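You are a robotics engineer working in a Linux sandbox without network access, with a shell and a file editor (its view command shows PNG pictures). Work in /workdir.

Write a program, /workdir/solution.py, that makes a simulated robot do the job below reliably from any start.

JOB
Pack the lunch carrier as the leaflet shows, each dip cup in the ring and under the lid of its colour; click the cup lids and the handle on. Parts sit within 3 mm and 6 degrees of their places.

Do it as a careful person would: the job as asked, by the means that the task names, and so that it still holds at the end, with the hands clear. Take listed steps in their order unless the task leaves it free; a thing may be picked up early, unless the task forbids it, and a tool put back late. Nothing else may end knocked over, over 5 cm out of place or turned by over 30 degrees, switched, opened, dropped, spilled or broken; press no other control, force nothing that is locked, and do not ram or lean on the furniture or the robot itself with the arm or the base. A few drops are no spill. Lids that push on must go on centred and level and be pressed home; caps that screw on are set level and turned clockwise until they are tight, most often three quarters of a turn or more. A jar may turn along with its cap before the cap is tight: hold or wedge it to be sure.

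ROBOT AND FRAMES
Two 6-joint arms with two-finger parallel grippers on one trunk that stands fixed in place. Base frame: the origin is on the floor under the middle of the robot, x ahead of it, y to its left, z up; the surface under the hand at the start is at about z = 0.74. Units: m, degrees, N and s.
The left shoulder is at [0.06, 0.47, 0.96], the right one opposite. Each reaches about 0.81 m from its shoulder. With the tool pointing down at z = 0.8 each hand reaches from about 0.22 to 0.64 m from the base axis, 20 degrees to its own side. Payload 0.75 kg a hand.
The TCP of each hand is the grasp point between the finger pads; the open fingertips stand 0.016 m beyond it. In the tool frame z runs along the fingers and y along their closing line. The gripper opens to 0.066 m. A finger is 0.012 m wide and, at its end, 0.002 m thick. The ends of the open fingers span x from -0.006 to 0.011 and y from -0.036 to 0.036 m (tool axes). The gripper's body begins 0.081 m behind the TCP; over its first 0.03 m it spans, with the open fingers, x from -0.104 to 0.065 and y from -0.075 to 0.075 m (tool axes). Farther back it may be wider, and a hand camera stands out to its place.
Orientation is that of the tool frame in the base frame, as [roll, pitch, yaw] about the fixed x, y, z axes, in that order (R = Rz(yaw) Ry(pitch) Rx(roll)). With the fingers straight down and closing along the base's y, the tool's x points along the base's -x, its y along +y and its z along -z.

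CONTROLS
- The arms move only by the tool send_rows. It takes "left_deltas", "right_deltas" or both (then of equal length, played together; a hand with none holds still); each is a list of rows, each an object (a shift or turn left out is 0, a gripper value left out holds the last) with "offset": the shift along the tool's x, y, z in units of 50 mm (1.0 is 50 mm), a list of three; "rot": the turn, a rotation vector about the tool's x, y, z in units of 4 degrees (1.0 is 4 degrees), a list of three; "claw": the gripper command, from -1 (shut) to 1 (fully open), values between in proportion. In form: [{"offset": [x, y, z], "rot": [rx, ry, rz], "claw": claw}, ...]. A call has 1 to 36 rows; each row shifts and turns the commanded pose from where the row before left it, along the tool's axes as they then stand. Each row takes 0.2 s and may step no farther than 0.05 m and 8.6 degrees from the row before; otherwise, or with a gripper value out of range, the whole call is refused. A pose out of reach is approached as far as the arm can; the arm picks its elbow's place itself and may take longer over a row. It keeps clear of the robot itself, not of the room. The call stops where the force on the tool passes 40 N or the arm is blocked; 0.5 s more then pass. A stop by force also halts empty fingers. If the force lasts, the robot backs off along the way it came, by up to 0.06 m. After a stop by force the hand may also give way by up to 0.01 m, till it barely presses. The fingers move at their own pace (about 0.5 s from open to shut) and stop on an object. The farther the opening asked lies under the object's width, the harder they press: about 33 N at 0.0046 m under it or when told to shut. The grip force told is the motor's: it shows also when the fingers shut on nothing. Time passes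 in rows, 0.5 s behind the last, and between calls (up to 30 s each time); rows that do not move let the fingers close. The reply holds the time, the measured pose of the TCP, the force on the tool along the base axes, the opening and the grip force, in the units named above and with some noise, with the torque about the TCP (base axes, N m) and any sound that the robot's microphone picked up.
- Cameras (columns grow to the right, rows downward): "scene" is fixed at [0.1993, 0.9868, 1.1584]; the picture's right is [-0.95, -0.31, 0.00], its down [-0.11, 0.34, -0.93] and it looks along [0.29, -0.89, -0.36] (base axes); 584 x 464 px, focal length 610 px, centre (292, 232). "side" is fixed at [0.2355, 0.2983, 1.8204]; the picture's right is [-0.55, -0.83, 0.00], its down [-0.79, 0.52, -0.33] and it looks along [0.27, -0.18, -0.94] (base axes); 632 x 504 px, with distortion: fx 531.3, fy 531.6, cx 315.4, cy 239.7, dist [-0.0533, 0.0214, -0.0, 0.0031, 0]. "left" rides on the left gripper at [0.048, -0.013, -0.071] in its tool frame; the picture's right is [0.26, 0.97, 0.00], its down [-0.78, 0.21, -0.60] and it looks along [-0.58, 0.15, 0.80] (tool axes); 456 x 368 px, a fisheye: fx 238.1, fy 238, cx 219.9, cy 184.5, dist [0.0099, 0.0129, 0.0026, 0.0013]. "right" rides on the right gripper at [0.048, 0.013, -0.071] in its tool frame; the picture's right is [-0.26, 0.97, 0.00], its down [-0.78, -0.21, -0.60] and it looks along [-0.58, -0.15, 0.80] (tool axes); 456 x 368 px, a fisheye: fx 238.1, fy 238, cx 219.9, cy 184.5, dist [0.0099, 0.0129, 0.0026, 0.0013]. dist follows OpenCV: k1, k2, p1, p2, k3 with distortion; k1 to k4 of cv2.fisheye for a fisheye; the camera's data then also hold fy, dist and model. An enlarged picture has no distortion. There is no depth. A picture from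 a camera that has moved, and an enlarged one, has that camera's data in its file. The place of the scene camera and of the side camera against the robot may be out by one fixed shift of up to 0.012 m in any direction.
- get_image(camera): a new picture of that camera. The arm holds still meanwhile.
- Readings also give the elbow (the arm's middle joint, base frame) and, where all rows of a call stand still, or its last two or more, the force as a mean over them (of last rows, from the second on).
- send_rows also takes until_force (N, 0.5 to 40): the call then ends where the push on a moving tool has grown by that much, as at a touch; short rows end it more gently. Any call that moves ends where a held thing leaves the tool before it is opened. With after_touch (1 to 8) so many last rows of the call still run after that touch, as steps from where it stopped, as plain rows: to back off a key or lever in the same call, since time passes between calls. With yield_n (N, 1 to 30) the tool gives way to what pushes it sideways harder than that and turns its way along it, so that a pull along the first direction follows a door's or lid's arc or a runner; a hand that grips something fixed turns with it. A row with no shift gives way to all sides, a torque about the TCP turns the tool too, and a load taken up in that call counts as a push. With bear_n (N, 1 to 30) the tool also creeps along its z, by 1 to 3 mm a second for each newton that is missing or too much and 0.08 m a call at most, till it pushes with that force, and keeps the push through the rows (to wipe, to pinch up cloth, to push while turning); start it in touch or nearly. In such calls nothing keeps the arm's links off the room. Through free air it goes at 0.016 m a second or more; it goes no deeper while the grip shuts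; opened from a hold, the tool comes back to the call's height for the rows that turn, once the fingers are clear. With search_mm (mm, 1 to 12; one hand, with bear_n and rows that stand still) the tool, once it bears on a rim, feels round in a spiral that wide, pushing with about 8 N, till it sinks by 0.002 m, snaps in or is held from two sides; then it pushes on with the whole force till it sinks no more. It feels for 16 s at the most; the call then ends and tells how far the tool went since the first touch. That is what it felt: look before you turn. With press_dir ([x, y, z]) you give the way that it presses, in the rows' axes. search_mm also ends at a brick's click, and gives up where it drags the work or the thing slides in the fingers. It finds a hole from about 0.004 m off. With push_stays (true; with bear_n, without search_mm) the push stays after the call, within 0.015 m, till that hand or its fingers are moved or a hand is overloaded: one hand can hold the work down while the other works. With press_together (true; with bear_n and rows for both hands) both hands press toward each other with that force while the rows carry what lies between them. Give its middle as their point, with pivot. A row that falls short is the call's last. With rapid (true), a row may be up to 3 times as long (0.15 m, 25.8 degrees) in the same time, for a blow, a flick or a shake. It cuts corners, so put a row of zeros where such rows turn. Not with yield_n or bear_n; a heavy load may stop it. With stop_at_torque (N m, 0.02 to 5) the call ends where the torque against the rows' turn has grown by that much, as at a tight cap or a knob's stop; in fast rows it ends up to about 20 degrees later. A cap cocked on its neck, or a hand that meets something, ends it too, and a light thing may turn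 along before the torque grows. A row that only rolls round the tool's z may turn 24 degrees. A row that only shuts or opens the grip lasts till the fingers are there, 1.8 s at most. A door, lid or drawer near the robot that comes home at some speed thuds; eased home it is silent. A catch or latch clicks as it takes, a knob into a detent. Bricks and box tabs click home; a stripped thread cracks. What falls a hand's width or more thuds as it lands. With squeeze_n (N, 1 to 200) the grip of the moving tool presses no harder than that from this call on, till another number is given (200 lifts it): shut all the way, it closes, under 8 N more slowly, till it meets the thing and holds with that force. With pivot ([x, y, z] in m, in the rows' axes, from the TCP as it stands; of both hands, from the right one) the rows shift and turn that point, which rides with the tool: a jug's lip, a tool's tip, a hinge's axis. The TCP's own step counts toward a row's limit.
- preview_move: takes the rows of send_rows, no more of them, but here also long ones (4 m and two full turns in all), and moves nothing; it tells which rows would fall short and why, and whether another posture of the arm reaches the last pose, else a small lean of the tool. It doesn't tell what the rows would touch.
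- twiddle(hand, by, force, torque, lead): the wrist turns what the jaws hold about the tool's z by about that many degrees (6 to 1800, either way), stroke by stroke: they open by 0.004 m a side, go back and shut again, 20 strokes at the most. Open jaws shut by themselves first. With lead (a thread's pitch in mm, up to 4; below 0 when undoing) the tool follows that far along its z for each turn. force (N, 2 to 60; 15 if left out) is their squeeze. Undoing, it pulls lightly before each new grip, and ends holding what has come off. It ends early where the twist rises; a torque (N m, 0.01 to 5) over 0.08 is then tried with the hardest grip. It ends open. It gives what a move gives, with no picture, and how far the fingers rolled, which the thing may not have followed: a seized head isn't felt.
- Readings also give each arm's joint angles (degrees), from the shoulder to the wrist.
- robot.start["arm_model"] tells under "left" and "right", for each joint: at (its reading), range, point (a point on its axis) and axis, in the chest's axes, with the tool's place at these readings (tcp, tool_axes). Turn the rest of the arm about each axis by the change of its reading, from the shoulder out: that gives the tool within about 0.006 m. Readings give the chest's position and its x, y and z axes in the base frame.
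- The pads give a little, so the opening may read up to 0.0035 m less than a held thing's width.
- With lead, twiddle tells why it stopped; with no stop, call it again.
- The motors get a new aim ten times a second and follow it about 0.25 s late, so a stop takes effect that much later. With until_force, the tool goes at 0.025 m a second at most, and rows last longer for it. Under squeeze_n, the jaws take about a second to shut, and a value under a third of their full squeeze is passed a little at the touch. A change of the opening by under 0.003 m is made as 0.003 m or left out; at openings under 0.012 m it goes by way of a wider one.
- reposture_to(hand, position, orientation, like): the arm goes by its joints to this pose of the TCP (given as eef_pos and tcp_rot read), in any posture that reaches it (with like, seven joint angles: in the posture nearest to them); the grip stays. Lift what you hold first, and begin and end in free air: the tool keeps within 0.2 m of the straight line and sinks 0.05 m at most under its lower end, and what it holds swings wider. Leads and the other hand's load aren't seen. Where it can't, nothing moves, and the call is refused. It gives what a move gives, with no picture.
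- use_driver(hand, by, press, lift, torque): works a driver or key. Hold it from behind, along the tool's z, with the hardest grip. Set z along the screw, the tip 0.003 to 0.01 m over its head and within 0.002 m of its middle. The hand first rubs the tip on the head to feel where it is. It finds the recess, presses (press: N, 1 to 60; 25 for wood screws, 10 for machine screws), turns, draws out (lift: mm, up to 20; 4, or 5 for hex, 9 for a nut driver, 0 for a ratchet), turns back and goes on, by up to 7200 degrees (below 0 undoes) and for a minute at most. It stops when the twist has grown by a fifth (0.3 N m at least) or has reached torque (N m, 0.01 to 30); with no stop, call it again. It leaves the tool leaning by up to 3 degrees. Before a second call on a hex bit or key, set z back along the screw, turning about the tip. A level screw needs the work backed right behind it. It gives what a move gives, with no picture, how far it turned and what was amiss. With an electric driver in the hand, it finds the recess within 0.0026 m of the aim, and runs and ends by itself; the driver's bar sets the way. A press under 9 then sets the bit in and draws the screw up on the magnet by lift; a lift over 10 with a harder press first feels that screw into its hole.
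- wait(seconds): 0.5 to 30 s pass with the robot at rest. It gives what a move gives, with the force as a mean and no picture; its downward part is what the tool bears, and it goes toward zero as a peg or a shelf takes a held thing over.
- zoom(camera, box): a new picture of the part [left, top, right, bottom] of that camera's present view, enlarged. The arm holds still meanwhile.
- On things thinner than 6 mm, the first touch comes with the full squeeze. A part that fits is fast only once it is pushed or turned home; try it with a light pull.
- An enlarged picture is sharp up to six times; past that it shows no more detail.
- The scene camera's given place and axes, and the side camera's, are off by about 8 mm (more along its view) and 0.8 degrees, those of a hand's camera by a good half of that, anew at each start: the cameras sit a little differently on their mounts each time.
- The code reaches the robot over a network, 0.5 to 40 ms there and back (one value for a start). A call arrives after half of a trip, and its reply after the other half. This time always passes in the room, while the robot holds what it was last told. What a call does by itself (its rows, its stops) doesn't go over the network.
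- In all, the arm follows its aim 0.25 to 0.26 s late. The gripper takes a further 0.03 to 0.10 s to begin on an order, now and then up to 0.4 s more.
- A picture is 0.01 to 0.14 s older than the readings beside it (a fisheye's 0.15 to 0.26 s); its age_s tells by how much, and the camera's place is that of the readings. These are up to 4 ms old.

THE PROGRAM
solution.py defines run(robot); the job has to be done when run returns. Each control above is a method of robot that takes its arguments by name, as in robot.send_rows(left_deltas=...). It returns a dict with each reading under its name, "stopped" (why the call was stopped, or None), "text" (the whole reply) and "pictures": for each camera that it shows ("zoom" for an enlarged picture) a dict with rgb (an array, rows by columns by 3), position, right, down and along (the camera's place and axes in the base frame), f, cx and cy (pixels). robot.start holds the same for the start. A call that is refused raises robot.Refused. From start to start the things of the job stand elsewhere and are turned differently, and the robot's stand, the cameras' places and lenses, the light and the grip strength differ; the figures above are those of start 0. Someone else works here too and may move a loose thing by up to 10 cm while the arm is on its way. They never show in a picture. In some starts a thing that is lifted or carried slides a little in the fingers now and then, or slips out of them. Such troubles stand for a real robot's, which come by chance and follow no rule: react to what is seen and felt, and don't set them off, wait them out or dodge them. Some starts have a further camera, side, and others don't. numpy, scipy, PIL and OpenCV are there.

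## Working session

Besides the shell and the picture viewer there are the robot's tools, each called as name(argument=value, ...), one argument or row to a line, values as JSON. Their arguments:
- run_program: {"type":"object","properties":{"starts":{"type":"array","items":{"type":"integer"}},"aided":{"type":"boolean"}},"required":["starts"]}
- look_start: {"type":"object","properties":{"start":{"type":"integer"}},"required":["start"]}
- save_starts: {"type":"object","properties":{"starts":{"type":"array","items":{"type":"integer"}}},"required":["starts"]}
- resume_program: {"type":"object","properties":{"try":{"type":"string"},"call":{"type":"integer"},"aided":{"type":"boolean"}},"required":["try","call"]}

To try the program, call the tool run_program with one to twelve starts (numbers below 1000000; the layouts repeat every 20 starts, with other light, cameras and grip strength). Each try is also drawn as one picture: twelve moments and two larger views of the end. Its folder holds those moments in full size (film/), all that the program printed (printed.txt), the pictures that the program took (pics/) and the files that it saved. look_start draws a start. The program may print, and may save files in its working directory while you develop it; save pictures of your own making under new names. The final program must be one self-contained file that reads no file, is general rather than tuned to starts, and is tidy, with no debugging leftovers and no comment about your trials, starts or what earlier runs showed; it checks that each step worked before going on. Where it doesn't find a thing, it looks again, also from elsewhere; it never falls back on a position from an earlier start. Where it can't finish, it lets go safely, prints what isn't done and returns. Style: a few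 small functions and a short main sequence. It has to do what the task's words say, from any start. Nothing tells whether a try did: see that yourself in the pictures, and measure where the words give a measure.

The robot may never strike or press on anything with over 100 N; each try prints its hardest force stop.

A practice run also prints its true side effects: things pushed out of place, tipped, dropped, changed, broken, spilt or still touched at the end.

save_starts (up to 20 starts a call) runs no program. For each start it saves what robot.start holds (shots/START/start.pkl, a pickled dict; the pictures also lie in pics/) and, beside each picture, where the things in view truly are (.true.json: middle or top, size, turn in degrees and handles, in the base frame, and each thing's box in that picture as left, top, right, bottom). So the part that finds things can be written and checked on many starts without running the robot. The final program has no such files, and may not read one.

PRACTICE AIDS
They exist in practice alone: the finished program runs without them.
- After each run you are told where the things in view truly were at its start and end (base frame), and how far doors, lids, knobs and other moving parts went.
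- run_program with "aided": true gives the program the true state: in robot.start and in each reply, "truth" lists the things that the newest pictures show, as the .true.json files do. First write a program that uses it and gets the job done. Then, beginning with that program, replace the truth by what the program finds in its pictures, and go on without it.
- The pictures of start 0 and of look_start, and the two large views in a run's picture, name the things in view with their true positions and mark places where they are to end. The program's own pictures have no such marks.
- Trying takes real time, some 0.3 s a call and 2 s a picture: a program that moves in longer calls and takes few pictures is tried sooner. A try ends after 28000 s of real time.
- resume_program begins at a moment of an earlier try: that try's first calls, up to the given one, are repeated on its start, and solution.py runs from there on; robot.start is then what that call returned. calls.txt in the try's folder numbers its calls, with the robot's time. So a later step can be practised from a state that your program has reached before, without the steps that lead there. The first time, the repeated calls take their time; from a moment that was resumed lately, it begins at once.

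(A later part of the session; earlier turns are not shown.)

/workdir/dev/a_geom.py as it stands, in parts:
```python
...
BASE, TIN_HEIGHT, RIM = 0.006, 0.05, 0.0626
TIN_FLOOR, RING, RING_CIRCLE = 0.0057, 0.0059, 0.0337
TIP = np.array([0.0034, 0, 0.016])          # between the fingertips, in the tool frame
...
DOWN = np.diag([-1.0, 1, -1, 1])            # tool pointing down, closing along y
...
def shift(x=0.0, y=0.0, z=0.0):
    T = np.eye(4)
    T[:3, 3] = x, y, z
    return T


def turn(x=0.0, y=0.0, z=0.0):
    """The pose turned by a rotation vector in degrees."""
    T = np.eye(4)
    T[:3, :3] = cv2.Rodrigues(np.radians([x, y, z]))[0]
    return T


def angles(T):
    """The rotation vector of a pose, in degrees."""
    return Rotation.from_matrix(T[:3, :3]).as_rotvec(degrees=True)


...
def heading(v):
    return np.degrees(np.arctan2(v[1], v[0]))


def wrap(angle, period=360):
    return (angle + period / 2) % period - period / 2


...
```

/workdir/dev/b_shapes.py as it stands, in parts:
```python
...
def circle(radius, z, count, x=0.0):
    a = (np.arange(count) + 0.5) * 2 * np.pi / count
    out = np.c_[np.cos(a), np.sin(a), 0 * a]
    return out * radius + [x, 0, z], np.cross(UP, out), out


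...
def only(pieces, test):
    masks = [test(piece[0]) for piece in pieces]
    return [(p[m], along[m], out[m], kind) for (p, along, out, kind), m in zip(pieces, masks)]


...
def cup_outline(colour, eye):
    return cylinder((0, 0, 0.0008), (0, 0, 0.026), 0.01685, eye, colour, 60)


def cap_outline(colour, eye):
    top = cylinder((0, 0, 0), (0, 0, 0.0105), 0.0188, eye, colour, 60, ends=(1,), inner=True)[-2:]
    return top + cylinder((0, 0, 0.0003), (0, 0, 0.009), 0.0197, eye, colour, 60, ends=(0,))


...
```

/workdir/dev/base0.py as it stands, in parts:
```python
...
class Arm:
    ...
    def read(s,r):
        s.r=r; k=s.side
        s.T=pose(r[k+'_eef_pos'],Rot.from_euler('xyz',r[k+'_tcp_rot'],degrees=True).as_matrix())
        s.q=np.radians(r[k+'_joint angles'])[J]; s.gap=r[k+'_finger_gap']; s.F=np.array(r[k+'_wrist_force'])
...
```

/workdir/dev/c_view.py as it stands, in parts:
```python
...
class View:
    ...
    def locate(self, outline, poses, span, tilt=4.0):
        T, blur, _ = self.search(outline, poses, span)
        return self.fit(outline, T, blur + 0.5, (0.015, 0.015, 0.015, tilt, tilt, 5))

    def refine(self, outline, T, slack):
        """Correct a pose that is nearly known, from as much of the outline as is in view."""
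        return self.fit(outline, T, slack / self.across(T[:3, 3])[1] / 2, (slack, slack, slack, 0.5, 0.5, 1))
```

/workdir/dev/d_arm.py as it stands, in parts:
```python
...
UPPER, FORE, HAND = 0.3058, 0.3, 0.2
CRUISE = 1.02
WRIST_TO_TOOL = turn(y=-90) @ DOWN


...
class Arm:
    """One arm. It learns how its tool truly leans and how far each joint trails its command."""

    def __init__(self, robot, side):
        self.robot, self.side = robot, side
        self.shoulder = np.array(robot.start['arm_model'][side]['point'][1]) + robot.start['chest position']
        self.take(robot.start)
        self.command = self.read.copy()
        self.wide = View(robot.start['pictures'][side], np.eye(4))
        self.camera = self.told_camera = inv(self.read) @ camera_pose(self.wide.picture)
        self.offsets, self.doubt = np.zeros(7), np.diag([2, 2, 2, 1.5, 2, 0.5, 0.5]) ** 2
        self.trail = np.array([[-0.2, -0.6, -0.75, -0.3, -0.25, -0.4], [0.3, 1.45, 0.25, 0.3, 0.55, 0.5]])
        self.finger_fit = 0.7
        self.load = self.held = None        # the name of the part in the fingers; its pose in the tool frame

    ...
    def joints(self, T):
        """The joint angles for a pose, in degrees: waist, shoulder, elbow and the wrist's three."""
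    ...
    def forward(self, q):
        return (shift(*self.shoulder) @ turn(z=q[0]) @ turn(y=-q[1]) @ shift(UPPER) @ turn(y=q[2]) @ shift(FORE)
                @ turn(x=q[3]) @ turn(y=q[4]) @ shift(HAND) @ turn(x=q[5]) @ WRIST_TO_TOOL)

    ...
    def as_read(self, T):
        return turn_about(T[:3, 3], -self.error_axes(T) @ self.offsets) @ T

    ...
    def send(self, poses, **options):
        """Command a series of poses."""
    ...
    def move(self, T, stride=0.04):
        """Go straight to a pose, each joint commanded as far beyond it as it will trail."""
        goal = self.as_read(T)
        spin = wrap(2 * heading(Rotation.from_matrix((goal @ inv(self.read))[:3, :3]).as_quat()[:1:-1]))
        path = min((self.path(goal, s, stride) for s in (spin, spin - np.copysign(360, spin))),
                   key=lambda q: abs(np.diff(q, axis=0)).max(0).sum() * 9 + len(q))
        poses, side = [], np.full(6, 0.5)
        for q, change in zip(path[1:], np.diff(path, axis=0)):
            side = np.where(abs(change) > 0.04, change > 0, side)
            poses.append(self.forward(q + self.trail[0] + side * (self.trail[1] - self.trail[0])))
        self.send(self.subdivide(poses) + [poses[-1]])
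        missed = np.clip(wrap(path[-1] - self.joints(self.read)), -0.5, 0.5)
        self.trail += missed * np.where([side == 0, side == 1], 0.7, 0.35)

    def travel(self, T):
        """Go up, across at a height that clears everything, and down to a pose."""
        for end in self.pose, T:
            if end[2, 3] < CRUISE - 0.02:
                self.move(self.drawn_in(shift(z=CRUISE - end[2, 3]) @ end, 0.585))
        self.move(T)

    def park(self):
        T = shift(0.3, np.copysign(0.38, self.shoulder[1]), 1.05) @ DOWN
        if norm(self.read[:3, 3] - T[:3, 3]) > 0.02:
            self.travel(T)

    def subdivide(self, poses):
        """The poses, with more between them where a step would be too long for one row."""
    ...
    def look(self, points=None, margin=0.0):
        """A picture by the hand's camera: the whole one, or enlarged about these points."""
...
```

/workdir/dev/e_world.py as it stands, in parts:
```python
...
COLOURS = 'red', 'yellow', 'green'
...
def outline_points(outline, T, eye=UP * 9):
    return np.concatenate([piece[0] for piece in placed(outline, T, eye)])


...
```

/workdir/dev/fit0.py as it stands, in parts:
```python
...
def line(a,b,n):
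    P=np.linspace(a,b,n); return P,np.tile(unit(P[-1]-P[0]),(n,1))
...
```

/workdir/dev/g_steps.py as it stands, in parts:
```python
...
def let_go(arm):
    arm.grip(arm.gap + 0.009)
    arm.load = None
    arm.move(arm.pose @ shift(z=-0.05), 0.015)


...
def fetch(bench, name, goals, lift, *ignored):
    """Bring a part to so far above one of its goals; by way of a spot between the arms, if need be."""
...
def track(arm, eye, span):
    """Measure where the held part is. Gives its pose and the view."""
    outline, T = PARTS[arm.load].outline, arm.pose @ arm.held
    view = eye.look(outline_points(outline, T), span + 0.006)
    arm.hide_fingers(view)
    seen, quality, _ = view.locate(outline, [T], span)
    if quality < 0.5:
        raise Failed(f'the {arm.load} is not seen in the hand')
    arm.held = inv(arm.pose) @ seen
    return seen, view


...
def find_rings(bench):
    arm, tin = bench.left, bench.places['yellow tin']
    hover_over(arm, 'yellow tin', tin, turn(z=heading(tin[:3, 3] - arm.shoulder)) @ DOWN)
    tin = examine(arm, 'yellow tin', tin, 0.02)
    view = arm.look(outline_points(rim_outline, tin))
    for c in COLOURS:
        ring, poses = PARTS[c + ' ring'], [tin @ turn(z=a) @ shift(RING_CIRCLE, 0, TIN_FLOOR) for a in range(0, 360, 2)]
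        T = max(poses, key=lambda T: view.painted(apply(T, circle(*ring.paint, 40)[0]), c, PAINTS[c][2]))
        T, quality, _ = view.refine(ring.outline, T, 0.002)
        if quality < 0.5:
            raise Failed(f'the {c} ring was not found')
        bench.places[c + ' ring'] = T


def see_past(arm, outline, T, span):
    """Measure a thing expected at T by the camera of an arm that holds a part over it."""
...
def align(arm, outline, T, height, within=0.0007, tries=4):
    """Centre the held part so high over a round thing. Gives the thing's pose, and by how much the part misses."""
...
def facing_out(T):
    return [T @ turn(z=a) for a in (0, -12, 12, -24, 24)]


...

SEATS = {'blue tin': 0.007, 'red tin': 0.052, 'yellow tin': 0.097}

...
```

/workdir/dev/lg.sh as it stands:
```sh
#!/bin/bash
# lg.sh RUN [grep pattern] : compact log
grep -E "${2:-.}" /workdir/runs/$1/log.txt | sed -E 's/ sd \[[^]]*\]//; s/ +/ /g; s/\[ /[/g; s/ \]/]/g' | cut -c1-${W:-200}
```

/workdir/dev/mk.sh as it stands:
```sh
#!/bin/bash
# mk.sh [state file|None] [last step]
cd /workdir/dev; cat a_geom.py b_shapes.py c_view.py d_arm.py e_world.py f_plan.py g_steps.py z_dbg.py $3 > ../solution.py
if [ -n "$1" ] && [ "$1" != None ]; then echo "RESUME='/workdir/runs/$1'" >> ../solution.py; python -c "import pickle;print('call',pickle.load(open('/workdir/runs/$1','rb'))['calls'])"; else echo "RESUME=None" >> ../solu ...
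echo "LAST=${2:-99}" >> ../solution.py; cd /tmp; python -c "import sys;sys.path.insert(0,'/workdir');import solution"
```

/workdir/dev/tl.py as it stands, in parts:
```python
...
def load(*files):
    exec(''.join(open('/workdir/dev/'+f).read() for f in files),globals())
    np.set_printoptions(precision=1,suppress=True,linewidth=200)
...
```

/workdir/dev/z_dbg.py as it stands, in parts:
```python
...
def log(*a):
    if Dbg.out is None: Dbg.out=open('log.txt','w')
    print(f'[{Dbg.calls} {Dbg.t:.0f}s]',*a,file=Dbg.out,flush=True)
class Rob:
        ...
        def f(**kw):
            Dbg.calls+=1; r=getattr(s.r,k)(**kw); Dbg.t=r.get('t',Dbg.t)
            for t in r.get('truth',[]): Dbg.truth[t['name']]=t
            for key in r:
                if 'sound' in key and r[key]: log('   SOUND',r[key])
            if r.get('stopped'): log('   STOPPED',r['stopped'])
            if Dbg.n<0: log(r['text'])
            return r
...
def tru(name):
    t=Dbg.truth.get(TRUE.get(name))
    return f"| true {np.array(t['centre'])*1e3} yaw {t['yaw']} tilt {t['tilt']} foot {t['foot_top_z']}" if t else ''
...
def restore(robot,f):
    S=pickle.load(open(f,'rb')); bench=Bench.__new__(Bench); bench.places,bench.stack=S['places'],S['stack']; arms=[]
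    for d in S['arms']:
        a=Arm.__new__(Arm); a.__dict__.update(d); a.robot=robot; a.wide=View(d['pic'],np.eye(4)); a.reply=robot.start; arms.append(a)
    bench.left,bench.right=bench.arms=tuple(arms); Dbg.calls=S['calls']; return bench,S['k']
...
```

```bash
cd /workdir; python - <<'E'
import pickle,numpy as np,cv2
W=np.full((2*330,6*260,3),255,np.uint8)
np.set_printoptions(precision=2,suppress=True,linewidth=200)
for r,s in enumerate((0,1)):
    D=pickle.load(open(f'runs/012_start{s}/D.pkl','rb'))
    c=np.array([d[2] for d in D]); m=np.array([d[3] for d in D])
    for j in range(6):
        lag=c[:,j]-m[:,j]
        for k in range(len(D)):
            col={1:(0,0,255),-1:(255,0,0),0:(0,0,0),2:(0,160,0),3:(200,0,200)}[D[k][0]]
            cv2.circle(W,(j*260+10+int(k*2.5),r*330+165-int(lag[k]*100)),2,col,-1)
        for v in np.arange(-1.5,1.6,.5): cv2.line(W,(j*260,r*330+165-int(v*100)),(j*260+250,r*330+165-int(v*100)),(220,220,220) if abs(v)>.1 else (120,120,120))
    print(np.diff([d[1] for d in D])[:5], D[0][5])
cv2.imwrite('/tmp/m.png',W)
E
```

```text
[0.8 0.7 0.7 0.8 0.7] [43.0, 16.0, 0.0, 81.4, -0.8, 67.8, 3.4]
[0.7 0.8 0.7 0.7 0.7] [42.9, 15.9, 0.0, 81.4, -1.2, 67.7, 3.3]
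```

View /tmp/m.png

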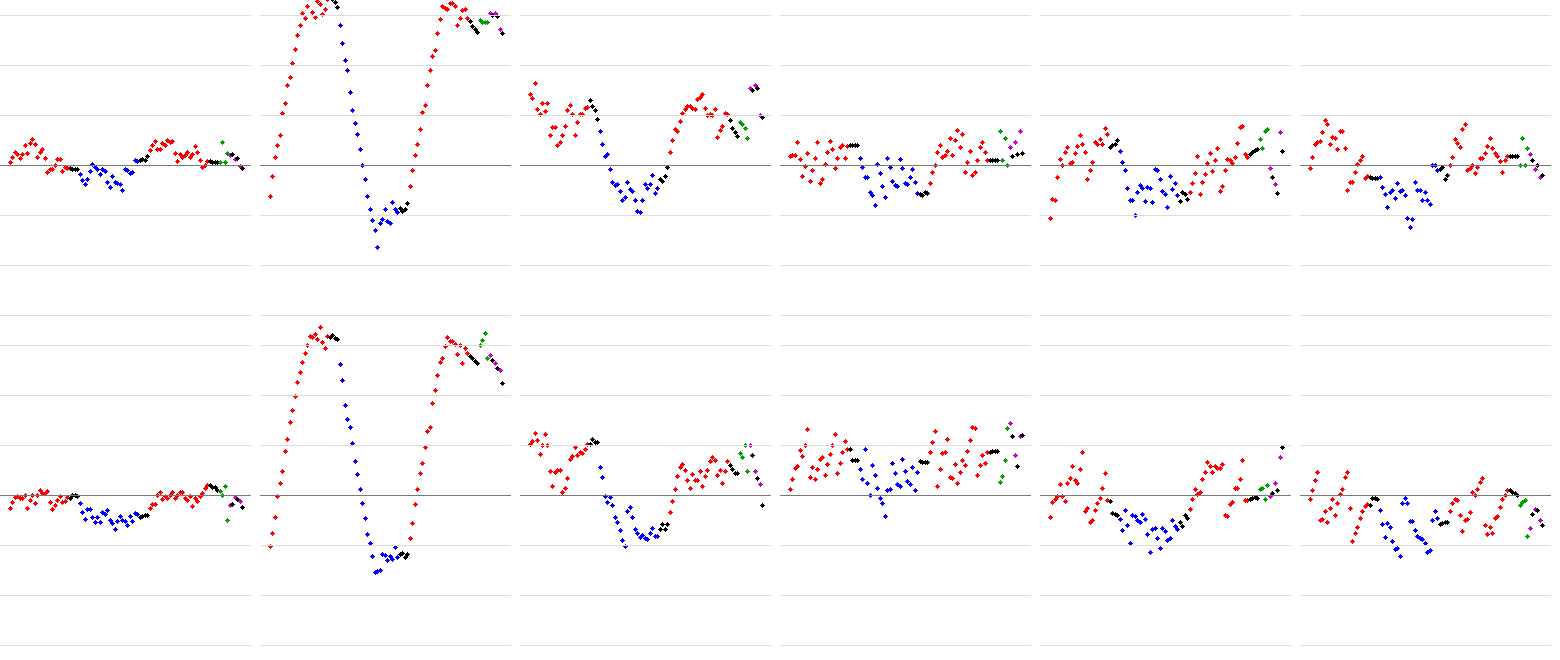

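```bash
cd /workdir/dev; python - <<'E'
from tl import *
import tl
load('a_geom.py','b_shapes.py','c_view.py','d_arm.py'); globals().update(tl.__dict__)
np.set_printoptions(precision=2,suppress=True,linewidth=200)
a=Arm.__new__(Arm); a.shoulder=np.array([.06,.47,.96])
for s in 0,1:
    D=pickle.load(open(f'../runs/012_start{s}/D.pkl','rb'))
    lag=np.array([np.r_[(a.forward(d[3])[:3,3]-a.forward(d[2])[:3,3])*1e3,angles(a.forward(d[3])@inv(a.forward(d[2])))] for d in D])
    ql=np.array([d[2]-d[3] for d in D])
    idx=[k for b in (0,28,56) for k in range(b+15,b+24)]
    d=np.array([lag[k]-lag[k-1] for k in idx]); print('step sd',d.std(0), 'joint',np.array([ql[k]-ql[k-1] for k in idx]).std(0))
    print(lag[14:28]); 
    print(np.array([d[5] for d in D])[14:24]-np.array([d[5] for d in D])[14])
E
```

```text
step sd [0.46 0.6  0.71 0.12 0.15 0.13] joint [0.07 0.11 0.11 0.12 0.13 0.14]
[[  1.77  -2.56  -9.83   0.6    0.74   0.08]
 [  2.26  -1.75 -10.11   0.74   0.94  -0.14]
 [  2.25  -2.65 -10.48   0.61   0.98  -0.1 ]
 [  2.34  -2.34  -9.65   0.57   0.82  -0.1 ]
 [  2.34  -2.04 -10.22   0.66   0.67  -0.09]
 [  2.23  -3.03 -10.79   0.6    0.79  -0.04]
 [  2.33  -3.63 -10.06   0.41   0.75   0.  ]
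 [  2.83  -2.72  -9.22   0.35   0.73   0.17]
 [  3.54  -3.22  -9.19   0.38   0.5   -0.12]
 [  3.25  -3.42  -9.95   0.38   0.69  -0.07]
 [  3.15  -3.32  -9.95   0.45   0.77  -0.07]
 [  3.05  -3.12  -9.95   0.45   0.77  -0.07]
 [  2.95  -3.02  -9.95   0.45   0.77  -0.07]
 [  2.75  -2.82 -10.05   0.45   0.77  -0.07]]
[[ 0.   0.   0.   0.   0.   0.   0. ]
 [-0.2 -0.1  0.   0.   0.   0.3 -0.5]
 [-0.2 -0.1  0.   0.   0.   0.3 -0.6]
 [-0.3 -0.4  0.   0.1 -0.1  0.3 -0.7]
 [-0.3 -0.6  0.   0.3 -0.4  0.4 -0.7]
 [-0.3 -0.6  0.   0.4 -0.4  0.4 -0.7]
 [-0.3 -0.8  0.   0.4 -0.4  0.5 -0.7]
 [-0.6 -1.   0.   0.5 -0.4  0.5 -0.9]
 [-0.6 -1.1  0.   0.6 -0.7  0.5 -1.2]
 [-0.6 -1.2  0.   0.6 -0.7  0.8 -1.2]]
step sd [0.38 0.68 0.69 0.21 0.12 0.11] joint [0.06 0.09 0.08 0.17 0.14 0.13]
[[ -0.09  -1.05 -11.59   0.84   1.28   0.19]
 [ -0.    -1.84 -11.66   0.71   1.33   0.24]
 [  0.69  -1.64 -11.34   0.73   1.38   0.01]
 [  1.08  -1.53 -11.02   0.68   1.35  -0.22]
 [  1.17  -2.53 -10.69   0.48   1.32  -0.18]
 [  1.67  -1.83 -10.56   0.72   1.04  -0.22]
 [  1.47  -2.63 -11.43   0.66   1.15  -0.17]
 [  1.77  -2.62 -10.1    0.4    1.04  -0.03]
 [  1.97  -3.42  -9.27   0.14   0.93   0.02]
 [  1.48  -3.02 -10.14   0.42   1.14   0.01]
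 [  1.48  -2.92 -10.04   0.42   1.14   0.01]
 [  1.38  -2.72 -10.04   0.56   1.15   0.03]
 [  1.28  -2.62  -9.94   0.56   1.15   0.03]
 [  1.28  -2.52  -9.84   0.56   1.15   0.03]]
[[ 0.   0.   0.   0.   0.   0.   0. ]
 [-0.1  0.   0.   0.   0.   0.   0. ]
 [-0.3 -0.1  0.   0.   0.   0.2 -0.4]
 [-0.4 -0.3  0.   0.   0.   0.3 -0.9]
 [-0.4 -0.4  0.   0.1  0.   0.3 -0.9]
 [-0.4 -0.6  0.   0.3 -0.5  0.3 -0.9]
 [-0.4 -0.7  0.   0.4 -0.5  0.3 -0.9]
 [-0.6 -1.   0.   0.5 -0.5  0.3 -1. ]
 [-0.6 -1.2  0.   0.5 -0.5  0.3 -1. ]
 [-0.6 -1.2  0.   0.5 -0.7  0.8 -1.1]]
```

```bash
cd /workdir/dev; cat > x_bench.py <<'E'
def mk(width,gain,thr):
    def move(self,T,stride=0.04):
        goal=self.as_read(T)
        spin = wrap(2 * heading(Rotation.from_matrix((goal @ inv(self.read))[:3, :3]).as_quat()[:1:-1]))
        path = self.path(goal,spin,stride)
        poses, side = [], np.zeros(6)
        for q, change in zip(path[1:], np.diff(path, axis=0)):
            side = np.where(abs(change) > thr, np.sign(change), side)
            poses.append(self.forward(q + self.bias + side*width))
        self.send(self.subdivide(poses) + [poses[-1]])
        self.bias = self.bias + gain*np.clip(wrap(path[-1] - self.joints(self.read)), -0.5, 0.5)
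    return move
def run(robot):
    arm=Arm(robot,'left'); Arm(robot,'right').park()
    V={'old':_m,'A':mk(np.array([.1,.95,.33,.1,.15,.12]),.7,.04),'B':mk(np.array([.12,1.03,.4,.14,.2,.17]),.5,.04),'C':mk(np.array([.06,.9,.28,.05,.1,.05]),.6,.03)}
    R={k:[] for k in V}
    for k,mv in V.items():
        arm.bias=np.array([0,.45,-.1,0,.1,0]); rng=np.random.default_rng(1)
        for i in range(8):
            T=shift(.41+rng.uniform(-.03,.03),.13+rng.uniform(-.03,.03),.99)@turn(z=rng.uniform(-150,60))@turn(y=-15)@DOWN
            mv(arm,shift(z=.06)@T); mv(arm,shift(z=.025)@T,.012); row=[]
            for j in range(4):
                mv(arm,T,.012); row.append((arm.read[:3,3]-T[:3,3])*1e3)
            P=arm.read.copy(); mv(arm,shift(z=-.007)@P,.012); row.append((arm.read[:3,3]-P[:3,3])*1e3+[0,0,7])
            R[k].append(row)
        r=np.array(R[k]); print(k,'xy rms',np.sqrt((r[...,:2]**2).sum(2).mean(0)).round(2).tolist(),'z',np.sqrt((r[...,2]**2).mean(0)).round(2).tolist())
E
./mk.sh None 99 x_bench.py
```

```text
(no output)
```

run_program(
  starts=[0,2],
  aided=true,
)

```text
start 0: the program ran to its end; ended at 312 s after 225 calls; force stops 0; side effects: none; picture: runs/013_start0/film.png
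truly, at the start (base frame, m): carrier frame middle [0.491, 0.145, 0.824], turned -113.0 degrees; blue rice tin middle [0.45, 0.48, 0.769], turned -90.0 degrees; red adobo tin middle [0.61, 0.48, 0.769], turned -90.0 degrees; yellow dip tin middle [0.433, -0.064, 0.769], turned 90.0 degrees; red dip cup middle [0.631, 0.297, 0.757], turned 140.0 degrees; yellow dip cup middle [0.386, 0.337, 0.757], turned 89.0 degrees; green dip cup middle [0.558, 0.357, 0.757], turned 140.0 degrees; carrier lid middle [0.595, -0.09, 0.759], turned 1.0 degrees; red cup lid middle [0.453, 0.353, 0.749], turned 71.0 degrees; yellow cup lid middle [0.6, -0.322, 0.745], turned 6.0 degrees; green cup lid middle [0.673, -0.237, 0.749], turned -16.0 degrees; carrier handle middle [0.475, -0.24, 0.775], turned 0.0 degrees; carrier lid tray middle [0.53, -0.14, 0.748], turned -90.0 degrees; rice and adobo tray middle [0.53, 0.43, 0.746], turned -90.0 degrees
truly, at the end (base frame, m): carrier frame middle [0.491, 0.145, 0.824], turned -113.0 degrees; blue rice tin middle [0.45, 0.48, 0.769], turned -90.0 degrees; red adobo tin middle [0.61, 0.48, 0.769], turned -90.0 degrees; yellow dip tin middle [0.433, -0.064, 0.769], turned 90.0 degrees; red dip cup middle [0.631, 0.297, 0.757], turned 140.0 degrees; yellow dip cup middle [0.386, 0.337, 0.757], turned 89.0 degrees; green dip cup middle [0.558, 0.357, 0.757], turned 140.0 degrees; carrier lid middle [0.595, -0.09, 0.759], turned 1.0 degrees; red cup lid middle [0.453, 0.353, 0.749], turned 71.0 degrees; yellow cup lid middle [0.6, -0.322, 0.745], turned 6.0 degrees; green cup lid middle [0.673, -0.237, 0.749], turned -16.0 degrees; carrier handle middle [0.475, -0.24, 0.775], turned 0.0 degrees; carrier lid tray middle [0.53, -0.14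, 0.748], turned -90.0 degrees; rice and adobo tray middle [0.53, 0.43, 0.746], turned -90.0 degrees
old xy rms [0.73, 0.77, 0.61, 0.73, 0.6] z [1.45, 0.84, 0.6, 0.61, 1.04]
A xy rms [1.14, 0.76, 0.82, 0.68, 0.87] z [1.43, 1.19, 0.97, 1.11, 1.63]
B xy rms [0.98, 0.81, 0.89, 0.85, 0.85] z [0.7, 0.7, 0.7, 0.61, 1.13]
C xy rms [0.96, 0.69, 0.88, 0.79, 0.75] z [1.6, 0.56, 0.95, 0.76, 1.73]

start 2: the program ran to its end; ended at 310 s after 225 calls; force stops 0; side effects: none; picture: runs/013_start2/film.png
truly, at the start (base frame, m): carrier frame middle [0.455, 0.142, 0.824], turned -116.0 degrees; blue rice tin middle [0.427, 0.517, 0.769], turned 166.0 degrees; red adobo tin middle [0.61, 0.48, 0.769], turned -90.0 degrees; yellow dip tin middle [0.45, -0.095, 0.769], turned -90.0 degrees; red dip cup middle [0.725, 0.448, 0.754], turned 37.0 degrees; yellow dip cup middle [0.396, 0.341, 0.757], turned -180.0 degrees; green dip cup middle [0.565, 0.335, 0.757], turned -90.0 degrees; carrier lid middle [0.61, -0.09, 0.759], turned -90.0 degrees; red cup lid middle [0.496, 0.319, 0.749], turned -111.0 degrees; yellow cup lid middle [0.595, -0.238, 0.749], turned -90.0 degrees; green cup lid middle [0.65, -0.26, 0.749], turned 97.0 degrees; carrier handle middle [0.475, -0.24, 0.775], turned 0.0 degrees; carrier lid tray middle [0.53, -0.14, 0.748], turned -90.0 degrees
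truly, at the end (base frame, m): carrier frame middle [0.455, 0.142, 0.824], turned -116.0 degrees; blue rice tin middle [0.427, 0.517, 0.769], turned 166.0 degrees; red adobo tin middle [0.61, 0.48, 0.769], turned -90.0 degrees; yellow dip tin middle [0.45, -0.095, 0.769], turned -90.0 degrees; red dip cup middle [0.725, 0.448, 0.754], turned 37.0 degrees; yellow dip cup middle [0.396, 0.341, 0.757], turned -180.0 degrees; green dip cup middle [0.565, 0.335, 0.757], turned -90.0 degrees; carrier lid middle [0.61, -0.09, 0.759], turned -90.0 degrees; red cup lid middle [0.496, 0.319, 0.749], turned -111.0 degrees; yellow cup lid middle [0.595, -0.238, 0.749], turned -90.0 degrees; green cup lid middle [0.65, -0.26, 0.749], turned 97.0 degrees; carrier handle middle [0.475, -0.24, 0.775], turned 0.0 degrees; carrier lid tray middle [0.53, -0.14, 0.748], turned -90.0 degrees; rice and adobo tray middle [0.53, 0.43, 0.746], turned -90.0 degrees; lunch carrier leaflet middle [0.808, 0.148, 0.873], turned -89.0 degrees
old xy rms [1.55, 0.89, 1.79, 1.29, 1.19] z [1.02, 1.09, 0.96, 1.5, 1.85]
A xy rms [0.6, 0.79, 0.92, 1.07, 1.37] z [1.13, 0.98, 0.7, 0.52, 1.83]
B xy rms [1.11, 1.0, 0.62, 0.83, 0.94] z [1.92, 1.14, 0.66, 0.65, 1.62]
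C xy rms [1.02, 0.75, 0.78, 0.83, 1.4] z [2.43, 1.5, 1.13, 1.04, 2.56]
```

```bash
cd /workdir/dev; cat t_cal.py; python - <<'E'
import pickle,cv2,numpy as np
F=pickle.load(open('../runs/011_start0/fits.pkl','rb'))
print([(f['n'],f['name']) for f in F if 'ring' in f['name']])
ims=[cv2.resize(cv2.imdecode(f['jpg'],1)[...,::-1],(680,680),interpolation=cv2.INTER_CUBIC) for f in F if f['n'] in (8,11,28,31)]
ims=[np.uint8(np.clip(255*(i/255.)**.7,0,255)) for i in ims]
cv2.imwrite('/tmp/m.png',np.vstack([np.hstack(ims[:2]),np.hstack(ims[2:])]))
E
```

```text
exec(open('/workdir/dev/tl.py').read()); load('a_geom.py','b_shapes.py','c_view.py','d_arm.py','e_world.py')
np.set_printoptions(precision=2)
def calib(items,make,p0,slack=(.02,.02,.02,8,8,3),free=None,rounds=6):
    """items: [view,T,args]; joint Gauss-Newton on dims p (mm)"""
    p=np.array(p0,float); free=list(range(len(p))) if free is None else free
    for it in range(rounds):
        H=np.eye(len(free))*.05; g=np.zeros(len(free)); Q=[]
        for item in items:
            v,T,args=item; o=make(p*1e-3,*args)
            T,q,_=v.fit(o,T,3 if it==0 else 1.5,slack); item[1]=T; Q.append(q)
            tr=list(v.trace(o,T)); pts,px,n=(np.concatenate([t[i] for t in tr]) for i in(1,2,3))
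            w=2.0 if it<2 else 1.0
            off,wt,seen=map(np.concatenate,zip(*[v.edges(k,a,b,9) for k,_,a,b in tr]))
            pull=wt*np.exp(-.5*(off/w)**2); m=pull.sum(1)/(pull.sum(1)+.15); tg=(pull*off).sum(1)/(pull.sum(1)+1e-12)
            G=np.stack([((v.project(pts+1e-5*e)-px)*n).sum(1)/1e-5 for e in np.eye(3)],1); J=np.c_[G,np.cross(pts-T[:3,3],G)]
            D=[]
            for k in free:
                pp=p.copy(); pp[k]+=1e-4; t2=list(v.trace(make(pp*1e-3,*args),T)); px2=np.concatenate([t[2] for t in t2])
                D.append(((px2-px)*n).sum(1)/1e-4 if len(px2)==len(px) else 0*tg)
            D=np.array(D).T; A=inv((J.T*m)@J+np.diag(1/np.r_[slack[:3],np.radians(slack[3:])]**2)); P=lambda X:X-J@(A@((J.T*m)@X))
            H+=(D.T*m)@P(D); g+=(D.T*m)@P(tg)
        p[free]+=np.linalg.solve(H,g)
    print(p,'+-',np.sqrt(np.diag(inv(H))),'Q',np.array(Q)); return p
[(2, 'red ring'), (3, 'yellow ring'), (4, 'green ring'), (8, 'red ring'), (9, 'red ring'), (11, 'red ring'), (13, 'red ring'), (15, 'red ring'), (17, 'red ring'), (19, 'red ring'), (21, 'red ring'), (23, 'red ring'), (27, 'yellow ring'), (28, 'yellow ring'), (30, 'yellow ring'), (32, 'yellow ring'), (34, 'yellow ring'), (36, 'yellow ring'), (38, 'yellow ring'), (40, 'yellow ring'), (42, 'yellow ring'), (44, 'yellow ring'), (48, 'green ring'), (49, 'green ring'), (51, 'green ring'), (53, 'green ring'), (55, 'green ring'), (57, 'green ring')]
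```

View /tmp/m.png

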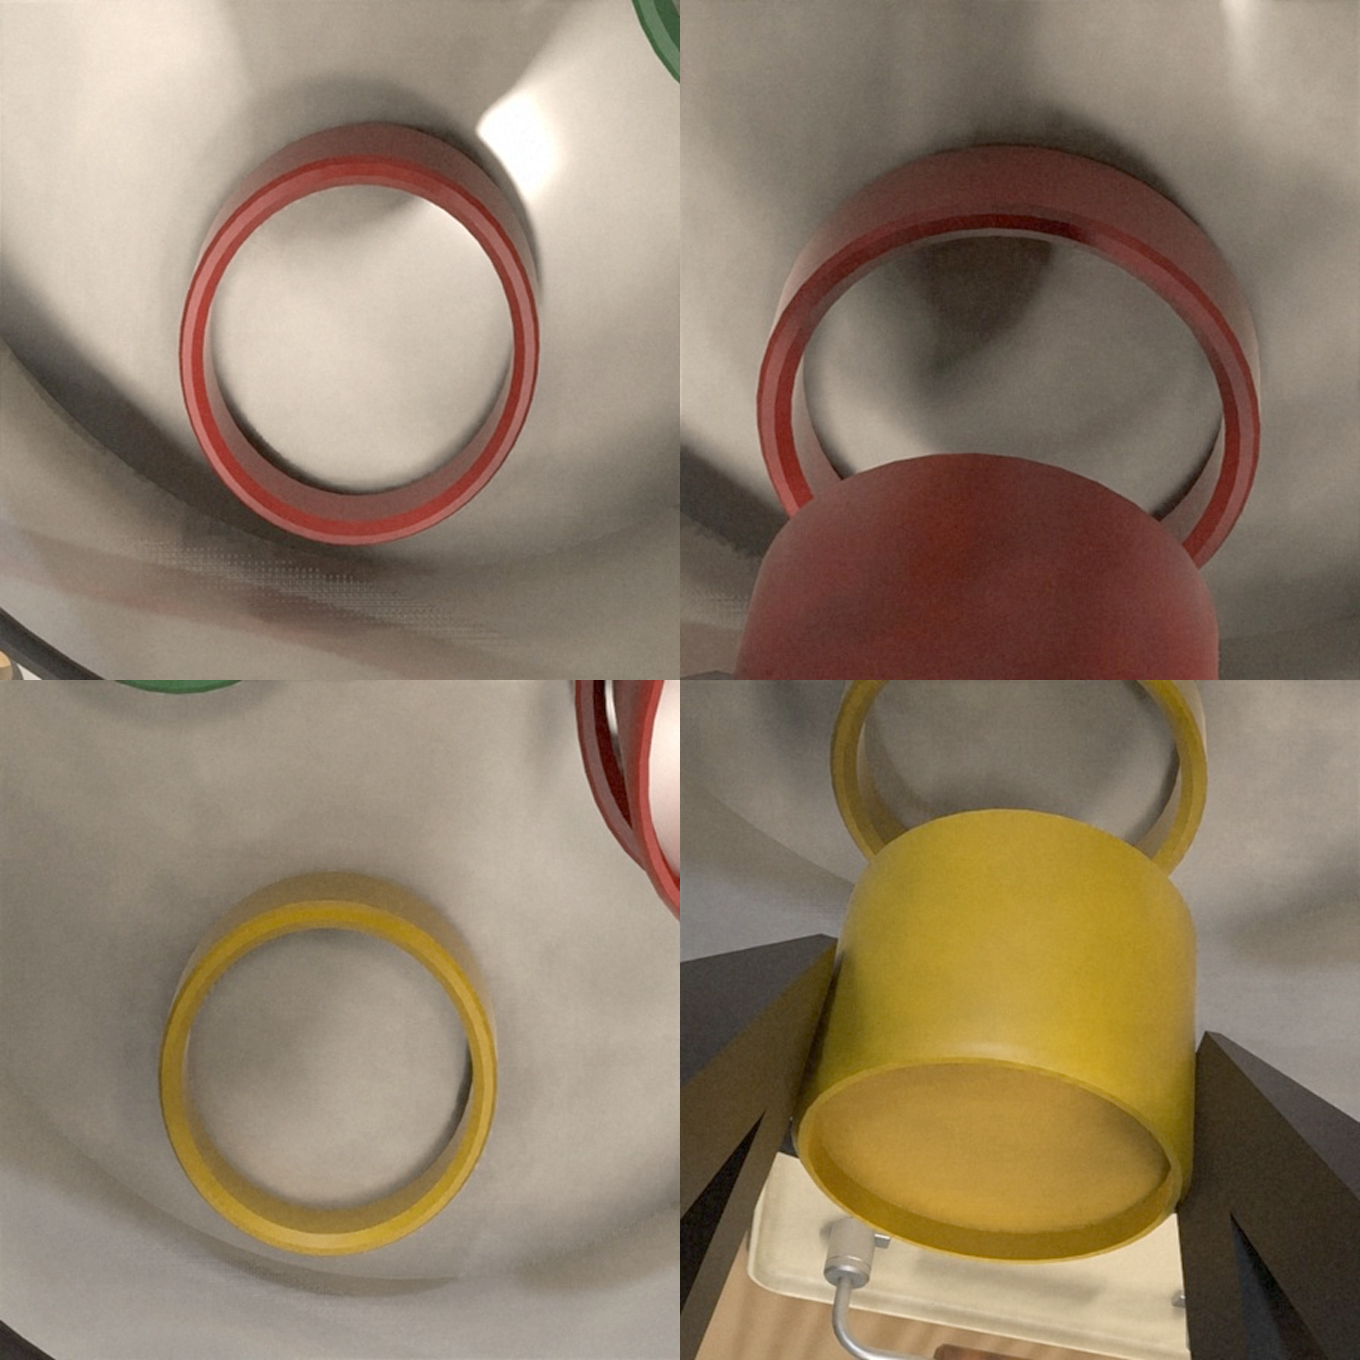

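```bash
cd /workdir/dev
cat > ed.py <<'E'
def sub(f,a,b,n=1):
    f='/workdir/dev/'+f; s=open(f).read(); assert a in s,(f,a); open(f,'w').write(s.replace(a,b,n))
def between(f,a,b,new):
    f='/workdir/dev/'+f; s=open(f).read(); i=s.index(a); j=s.index(b,i+1) if b else len(s); open(f,'w').write(s[:i]+new+s[j:])
E
python - <<'E'
from ed import *
sub('a_geom.py',"0.0057, 0.0059, 0.0337","0.007, 0.0059, 0.0337")
sub('d_arm.py',"CRUISE = 1.02\n","CRUISE = 1.02\nFRICTION = np.array([0.12, 1.03, 0.4, 0.14, 0.2, 0.17])     # degrees by which each joint trails its command\n")
sub('d_arm.py',"        self.trail = np.array([[-0.2, -0.6, -0.75, -0.3, -0.25, -0.4], [0.3, 1.45, 0.25, 0.3, 0.55, 0.5]])\n","        self.sag = np.array([0, 0.45, -0.2, 0, 0.15, 0])\n")
sub('d_arm.py',"poses, side = [], np.full(6, 0.5)","poses, side = [], np.zeros(6)")
sub('d_arm.py',"change > 0, side)","np.sign(change), side)")
sub('d_arm.py',"q + self.trail[0] + side * (self.trail[1] - self.trail[0])","q + self.sag + side * FRICTION")
between('d_arm.py',"        missed = np.clip","\n    def travel","        self.sag = self.sag + 0.5 * np.clip(wrap(path[-1] - self.joints(self.read)), -0.5, 0.5)\n")
sub('d_arm.py',"how far each joint trails its command","how far each joint sags under its command")
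sub('z_dbg.py',"a.robot=robot;","a.robot=robot; a.sag=d['sag'] if 'sag' in d else d['trail'].mean(0);")
sub('b_shapes.py','''def cap_outline''','''def cup_top_outline(colour, eye):
    return only(cup_outline(colour, eye), lambda p: p[:, 2] > 0.012) + only([(*circle(0.0165, 0.027, 60), 'any')], lambda p: p @ (eye * [1, 1, 0]) > 0)


def cap_outline''')
sub('g_steps.py',"    seen, quality, _ = view.locate(outline, [T], span)\n","    seen, quality, _ = view.locate(outline, [T], span) if span > 0.003 else view.refine(outline, T, 0.001)\n")
sub('g_steps.py','''SEATS = {''','''def press_cap(bench, colour):
    name, cup = colour + ' cap', colour + ' cup'
    outline = partial(cup_top_outline, colour)
    arm, goal = fetch(bench, name, facing_out(bench.places[cup] @ shift(z=0.019)), 0.065, cup, colour + ' ring')
    track(arm, arm, 0.006)
    goal = see_past(arm, outline, goal @ shift(z=-0.019), 0.012)
    goal, _ = align(arm, outline, goal, 0.05, 0.002)
    goal, _ = align(arm, outline, goal, 0.033)
    arm.move(shift(z=0.024) @ goal @ inv(arm.held), 0.006)
    for k in range(9):
        arm.send([shift(z=-0.004) @ arm.command])
        log('   PRESS', k, ((arm.pose @ arm.held)[:3, 3] - goal[:3, 3]) * 1e3, angles(arm.pose @ arm.held @ inv(goal)), arm.force, arm.gap * 1e3, tru(name), arm.reply['text'][-150:].replace('\\n', '|'))
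        if k % 2 == 0: arm.look(outline_points(outline, goal), 0.015)
    arm.move(arm.pose)
    let_go(arm)
    bench.places[name] = goal @ shift(z=0.019)
    bench.stack.append(name)


SEATS = {''')
s=open('g_steps.py').read()+'''    for c in COLOURS:
        yield partial(press_cap, bench, c)
'''
open('g_steps.py','w').write(s)
E
ls ../runs/011_start0/*.pkl; ./mk.sh 011_start0/state9.pkl 10; tail -3 ../runs/011_start0/calls.txt
```

```text
../runs/011_start0/fits.pkl
../runs/011_start0/state5.pkl
../runs/011_start0/state6.pkl
../runs/011_start0/state7.pkl
../runs/011_start0/state8.pkl
../runs/011_start0/state9.pkl
call 335
333 379.3 s zoom
334 381.2 s send_rows
335 382.9 s send_rows
```

resume_program(
  try="011_start0",
  call=335,
  aided=true,
)

```text
start 0: the program ran to its end; ended at 428 s after 44 calls; force stops 0; side effects: none; picture: runs/014_start0/film.png
truly, at the start (base frame, m): carrier frame middle [0.491, 0.145, 0.824], turned -113.0 degrees; blue rice tin middle [0.45, 0.48, 0.769], turned -90.0 degrees; red adobo tin middle [0.61, 0.48, 0.769], turned -90.0 degrees; yellow dip tin middle [0.433, -0.064, 0.769], turned 90.0 degrees; red dip cup middle [0.631, 0.297, 0.757], turned 140.0 degrees; yellow dip cup middle [0.386, 0.337, 0.757], turned 89.0 degrees; green dip cup middle [0.558, 0.357, 0.757], turned 140.0 degrees; carrier lid middle [0.595, -0.09, 0.759], turned 1.0 degrees; red cup lid middle [0.453, 0.353, 0.749], turned 71.0 degrees; yellow cup lid middle [0.6, -0.322, 0.745], turned 6.0 degrees; green cup lid middle [0.673, -0.237, 0.749], turned -16.0 degrees; carrier handle middle [0.475, -0.24, 0.775], turned 0.0 degrees; carrier lid tray middle [0.53, -0.14, 0.748], turned -90.0 degrees; rice and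 adobo tray middle [0.53, 0.43, 0.746], turned -90.0 degrees
truly, at the end (base frame, m): carrier frame middle [0.391, 0.09, 0.824], turned 1.0 degrees; blue rice tin middle [0.392, 0.089, 0.772], turned -179.0 degrees; red adobo tin middle [0.391, 0.09, 0.817], turned -180.0 degrees; yellow dip tin middle [0.392, 0.089, 0.862], turned -179.0 degrees; red dip cup middle [0.421, 0.106, 0.858], turned -119.0 degrees; yellow dip cup middle [0.393, 0.054, 0.858], turned -14.0 degrees; green dip cup middle [0.363, 0.105, 0.858], turned -54.0 degrees; carrier lid middle [0.595, -0.09, 0.759], turned 1.0 degrees; red cup lid middle [0.421, 0.106, 0.871], turned 141.0 degrees; yellow cup lid middle [0.6, -0.322, 0.745], turned 6.0 degrees; green cup lid middle [0.673, -0.237, 0.749], turned -16.0 degrees; carrier handle middle [0.475, -0.24, 0.775], turned 0.0 degrees; carrier lid tray middle [0.53, -0.14, 0.748], turned -90.0 degrees; rice and adobo tray middle [0.532, 0.432, 0.746], turned -90.0 degrees; lunch carrier leaflet middle [0.823, 0.131, 0.873], turned -91.0 degrees
```

```bash
cd /workdir; W=330 dev/lg.sh 014_start0 | tail -62; cd runs/014_start0; ls pics | tail -8
```

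```text
[335 0s] STEP 9 press_cap ('red',) cpu 1
[335 0s] plan red cap 0.1s left start [454.1 358.9 740.3] yaw -45.0 lean [-0. 0.] grasp [-3.4 0. 18.] axis [0.41, 0.0, -0.91] goal [420.8 114.6 863.1] yaw 29.4 lean [0.5 -0.2] clear 10 6
[336 385s] grip l (0.066,) gap 66.0 force 0.1
[337 386s] move l hover_over to [363.1 118.4 1020.] miss [1.3 -0.7 -0.8] 0.3deg q [-10. 122. 161.] F [-2.4 2.4 -7.6] gap 66.0
[338 394s] move l hover_over to [435.2 377.8 1020.] miss [-2.5 -0. 4.] 0.8deg q [-19. 62. 47.] F [12. -0.8 4.2] gap 66.0
[339 396s] move l hover_over to [435.2 377.8 823.6] miss [-1. -2. 3.] 0.5deg q [-36. 27. 71.] F [2.8 0.3 5.7] gap 66.0
[340 396s] fit#1 examine<pick_up red cap q 0.79 [455.5 350.5 742.3] yaw -45.0 lean [0.4 0.2] moved [1.2 -1.1 -1.6] | true [453. 353. 749.] yaw 71.0 tilt 0 foot [0.744, 0.755]
[341 397s] move l pick_up to [438.6 367.5 806.] miss [-0.7 -0.6 0.6] 0.3deg q [-39. 24. 72.] F [-8.5 2.6 4.3] gap 66.0
[342 398s] grip l (0.055,) gap 54.2 force 0.1
[343 398s] fit#2 pick_up<fetch red cap q 0.82 [455.7 350.4 743.8] yaw -45.0 lean [0.2 0.1] moved [0.3 -0.3 1.5] | true [453. 353. 749.] yaw 71.0 tilt 0 foot [0.744, 0.755]
[344 399s] move l pick_up to [444.6 361.7 789.1] miss [-0.6 -0.8 0.1] 0.1deg q [-44. 22. 76.] F [-8.7 2.2 4.8] gap 54.2
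[345 401s] move l pick_up to [453.3 352.9 761.8] miss [0.8 -0. 0.6] 0.4deg q [-50. 20. 83.] F [-9.2 2.8 6.4] gap 54.2
[346 402s] grip l (0,) gap 38.7 force 19.3
[347 404s] move l pick_up to [454.6 350.9 802.4] miss [1.2 -0.3 0.4] 0.4deg q [-38. 24. 69.] F [-0.5 -0.3 -7.5] gap 38.7
[348 406s] move l fetch to [455.8 350.6 1020.] miss [0.4 2.9 0.4] 0.9deg q [-16. 61. 42.] F [0.5 -1. -6.8] gap 38.7
[349 410s] move l fetch to [420.2 113.8 1020.] miss [1.8 -0.5 -1.4] 0.9deg q [24. 89. -82.] F [-10.1 15.4 -6.9] gap 38.7
[350 412s] move l fetch to [420.2 113.8 946.7] miss [3. -1.4 1.8] 0.8deg q [24. 78. -87.] F [2.6 -3.6 4.7] gap 38.7
[351 412s] fit#3 track<press_cap red cap q 0.80 [424.3 113.6 930.] yaw 29.9 lean [-0. 0.9] moved [0.2 -0.3 -0.4] | true [422. 107. 936.] yaw 145.0 tilt 1 foot [0.93, 0.942]
[352 412s] fit#4 see_past<press_cap red top q 0.83 [422. 112.6 843.8] yaw 29.4 lean [-0.3 0.2] moved [-0.4 0. -0.3] 
[352 412s] fit#5 see_past<press_cap red top q 0.83 [422. 112.7 843.8] yaw 29.4 lean [-0.4 0.3] moved [0.1 0.1 -0.1] 
[353 413s] move l align to [420.5 111.4 912.4] miss [1.8 -0.8 2.] 0.7deg q [25. 73. -89.] F [1.9 -3.1 5.3] gap 38.7
[354 413s] fit#6 track<align red cap q 0.73 [423.8 112. 895.5] yaw 29.4 lean [-0.4 1.] moved [-0.3 0.2 -0.3] | true [422. 105. 902.] yaw 145.0 tilt 1 foot [0.896, 0.908]
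[355 413s] fit#7 see_past<align red top q 0.80 [422.3 112.7 843.9] yaw 29.5 lean [-0.4 0.2] moved [0.2 0.1 0.1] 
[355 413s] MISS [1.5 -0.7 1.7] [-0.4 1.] [-0.4 0.2]
[356 415s] move l align to [420.6 111.4 895.6] miss [0.1 0.5 0.8] 0.3deg q [25. 71. -90.] F [0.6 -3.9 3.7] gap 38.7
[357 415s] fit#8 track<align red cap q 0.74 [421.6 112.9 877.8] yaw 29.4 lean [-0.7 0.6] moved [-0.8 -0.4 0.1] | true [420. 106. 884.] yaw 145.0 tilt 0 foot [0.878, 0.889]
[358 415s] fit#9 see_past<align red top q 0.70 [422.4 112.7 844.1] yaw 29.5 lean [-0.5 0.2] moved [0.1 -0. 0.2] 
[358 415s] MISS [-0.8 0.2 0.7] [-0.7 0.6] [-0.5 0.2]
[359 416s] move l align to [421. 111.6 895.5] miss [-0.1 -0.3 -0.6] 0.3deg q [25. 71. -90.] F [-9.8 13.5 -0.6] gap 38.7
[360 416s] fit#10 track<align red cap q 0.73 [421.7 112.7 876.4] yaw 29.4 lean [-0.6 0.4] moved [-0.7 0.2 -0.1] | true [420. 106. 882.] yaw 145.0 tilt 0 foot [0.877, 0.888]
[361 416s] fit#11 see_past<align red top q 0.44 [422.2 112.7 844.2] yaw 29.5 lean [-0.5 0.2] moved [-0.2 -0. 0.1] 
[361 416s] MISS [-0.5 0. -0.9] [-0.6 0.4] [-0.5 0.2]
[362 417s] move l press_cap to [420.8 111.4 886.7] miss [0.6 -0.2 0.1] 0.2deg q [24. 70. -90.] F [2.2 -3. 5.3] gap 38.7
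[363 418s] PRESS 0 [0.5 -0. 21.8] [-0. -0.2 0.2] [2.5 -4.6 7.] 38.699999999999996 | true [420. 106. 872.] yaw 145.0 tilt 0 foot [0.866, 0.877] turn about the tool's z of: [260.0, -80.0]|chest position: [0.0001, 0.0, 0.96]|chest axes: [[1.0, 0.0, 0.0001], [0.0, 1.0, 0.0], [-0.0001, 0.0, 1.0]]
[365 419s] PRESS 1 [1.5 -0.3 21.4] [-0.1 -0.3 0.2] [1.4 -3.8 11.5] 38.699999999999996 | true [421. 106. 871.] yaw 145.0 tilt 0 foot [0.866, 0.877] a turn about the tool's z of: [260.0, -80.0]|chest position: [-0.0, 0.0, 0.96]|chest axes: [[1.0, 0.0, 0.0002], [0.0, 1.0, 0.0], [-0.0002, 0.0, 1.0]]
[366 420s] PRESS 2 [2.1 -0.5 21.2] [-0.1 -0.6 0.2] [-0.5 -3.1 16.7] 38.699999999999996 | true [421. 105. 871.] yaw 145.0 tilt 0 foot [0.866, 0.877] the tool's z of: [260.0, -80.0]|chest position: [-0.0001, 0.0001, 0.96]|chest axes: [[1.0, 0.0, 0.0003], [0.0, 1.0, -0.0001], [-0.0003, 0.0001, 1.0]]
[368 420s] PRESS 3 [2.6 -0.5 20.9] [-0.1 -0.7 0.] [-3. -1.4 17.6] 38.699999999999996 | true [422. 105. 871.] yaw 145.0 tilt 1 foot [0.865, 0.877] the tool's z of: [260.0, -80.0]|chest position: [-0.0001, 0.0001, 0.96]|chest axes: [[1.0, 0.0, 0.0004], [0.0, 1.0, -0.0001], [-0.0004, 0.0001, 1.0]]
[369 421s] PRESS 4 [2.5 -0.5 19.3] [-0.3 -0.9 0.1] [-5.1 1.2 19.5] 38.699999999999996 | true [422. 105. 870.] yaw 145.0 tilt 1 foot [0.864, 0.876] z of: [260.0, -80.0]|chest position: [-0.0002, 0.0001, 0.96]|chest axes: [[1.0, 0.0, 0.0004], [0.0, 1.0, -0.0001], [-0.0004, 0.0001, 1.0]]|heard: snap
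[371 422s] PRESS 5 [3.5 0.1 16.3] [-0.3 -1. 0.3] [-3.6 1.4 19.2] 39.1 | true [422. 105. 870.] yaw 144.0 tilt 1 foot [0.865, 0.876] the tool's z of: [260.0, -80.0]|chest position: [-0.0002, 0.0001, 0.96]|chest axes: [[1.0, 0.0, 0.0004], [0.0, 1.0, -0.0001], [-0.0004, 0.0001, 1.0]]
[372 423s] PRESS 6 [4.6 1.2 8.5] [-0.1 -0.8 0.6] [-7.1 4.6 21.7] 38.699999999999996 | true [422. 106. 870.] yaw 141.0 tilt 0 foot [0.865, 0.876] the tool's z of: [260.0, -80.0]|chest position: [-0.0001, 0.0001, 0.96]|chest axes: [[1.0, 0.0, 0.0003], [0.0, 1.0, -0.0002], [-0.0003, 0.0002, 1.0]]
[374 424s] PRESS 7 [4.8 1.3 8.3] [-0. -0.9 0.3] [-2.9 -1.8 24.4] 37.5 | true [422. 106. 870.] yaw 140.0 tilt 0 foot [0.865, 0.876] the tool's z of: [260.0, -80.0]|chest position: [-0.0003, 0.0001, 0.96]|chest axes: [[1.0, 0.0, 0.0006], [0.0, 1.0, -0.0001], [-0.0006, 0.0001, 1.0]]
[375 424s] PRESS 8 [5.2 1. 8.1] [0. -1. 0.] [-5.4 0.6 30.3] 37.5 | true [422. 105. 870.] yaw 140.0 tilt 0 foot [0.865, 0.876] ut the tool's z of: [260.0, -80.0]|chest position: [-0.0008, -0.0, 0.96]|chest axes: [[1.0, 0.0, 0.0007], [0.0, 1.0, -0.0002], [-0.0007, 0.0002, 1.0]]
[377 426s] move l press_cap to [425. 112.2 871.] miss [0.4 0.3 0.7] 0.1deg q [26. 67. -92.] F [0.8 -1.6 0.5] gap 36.6
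[378 427s] grip l (0.0456,) gap 45.6 force 0.2
[379 428s] move l let_go to [407.2 102.5 917.3] miss [-0.8 -0.2 -2.8] 0.1deg q [25. 74. -91.] F [-0.3 2.6 -6.6] gap 45.6
[379 428s] END
411_zoom.json
411_zoom.png
414_zoom.json
414_zoom.png
417_zoom.json
417_zoom.png
420_zoom.json
420_zoom.png
```

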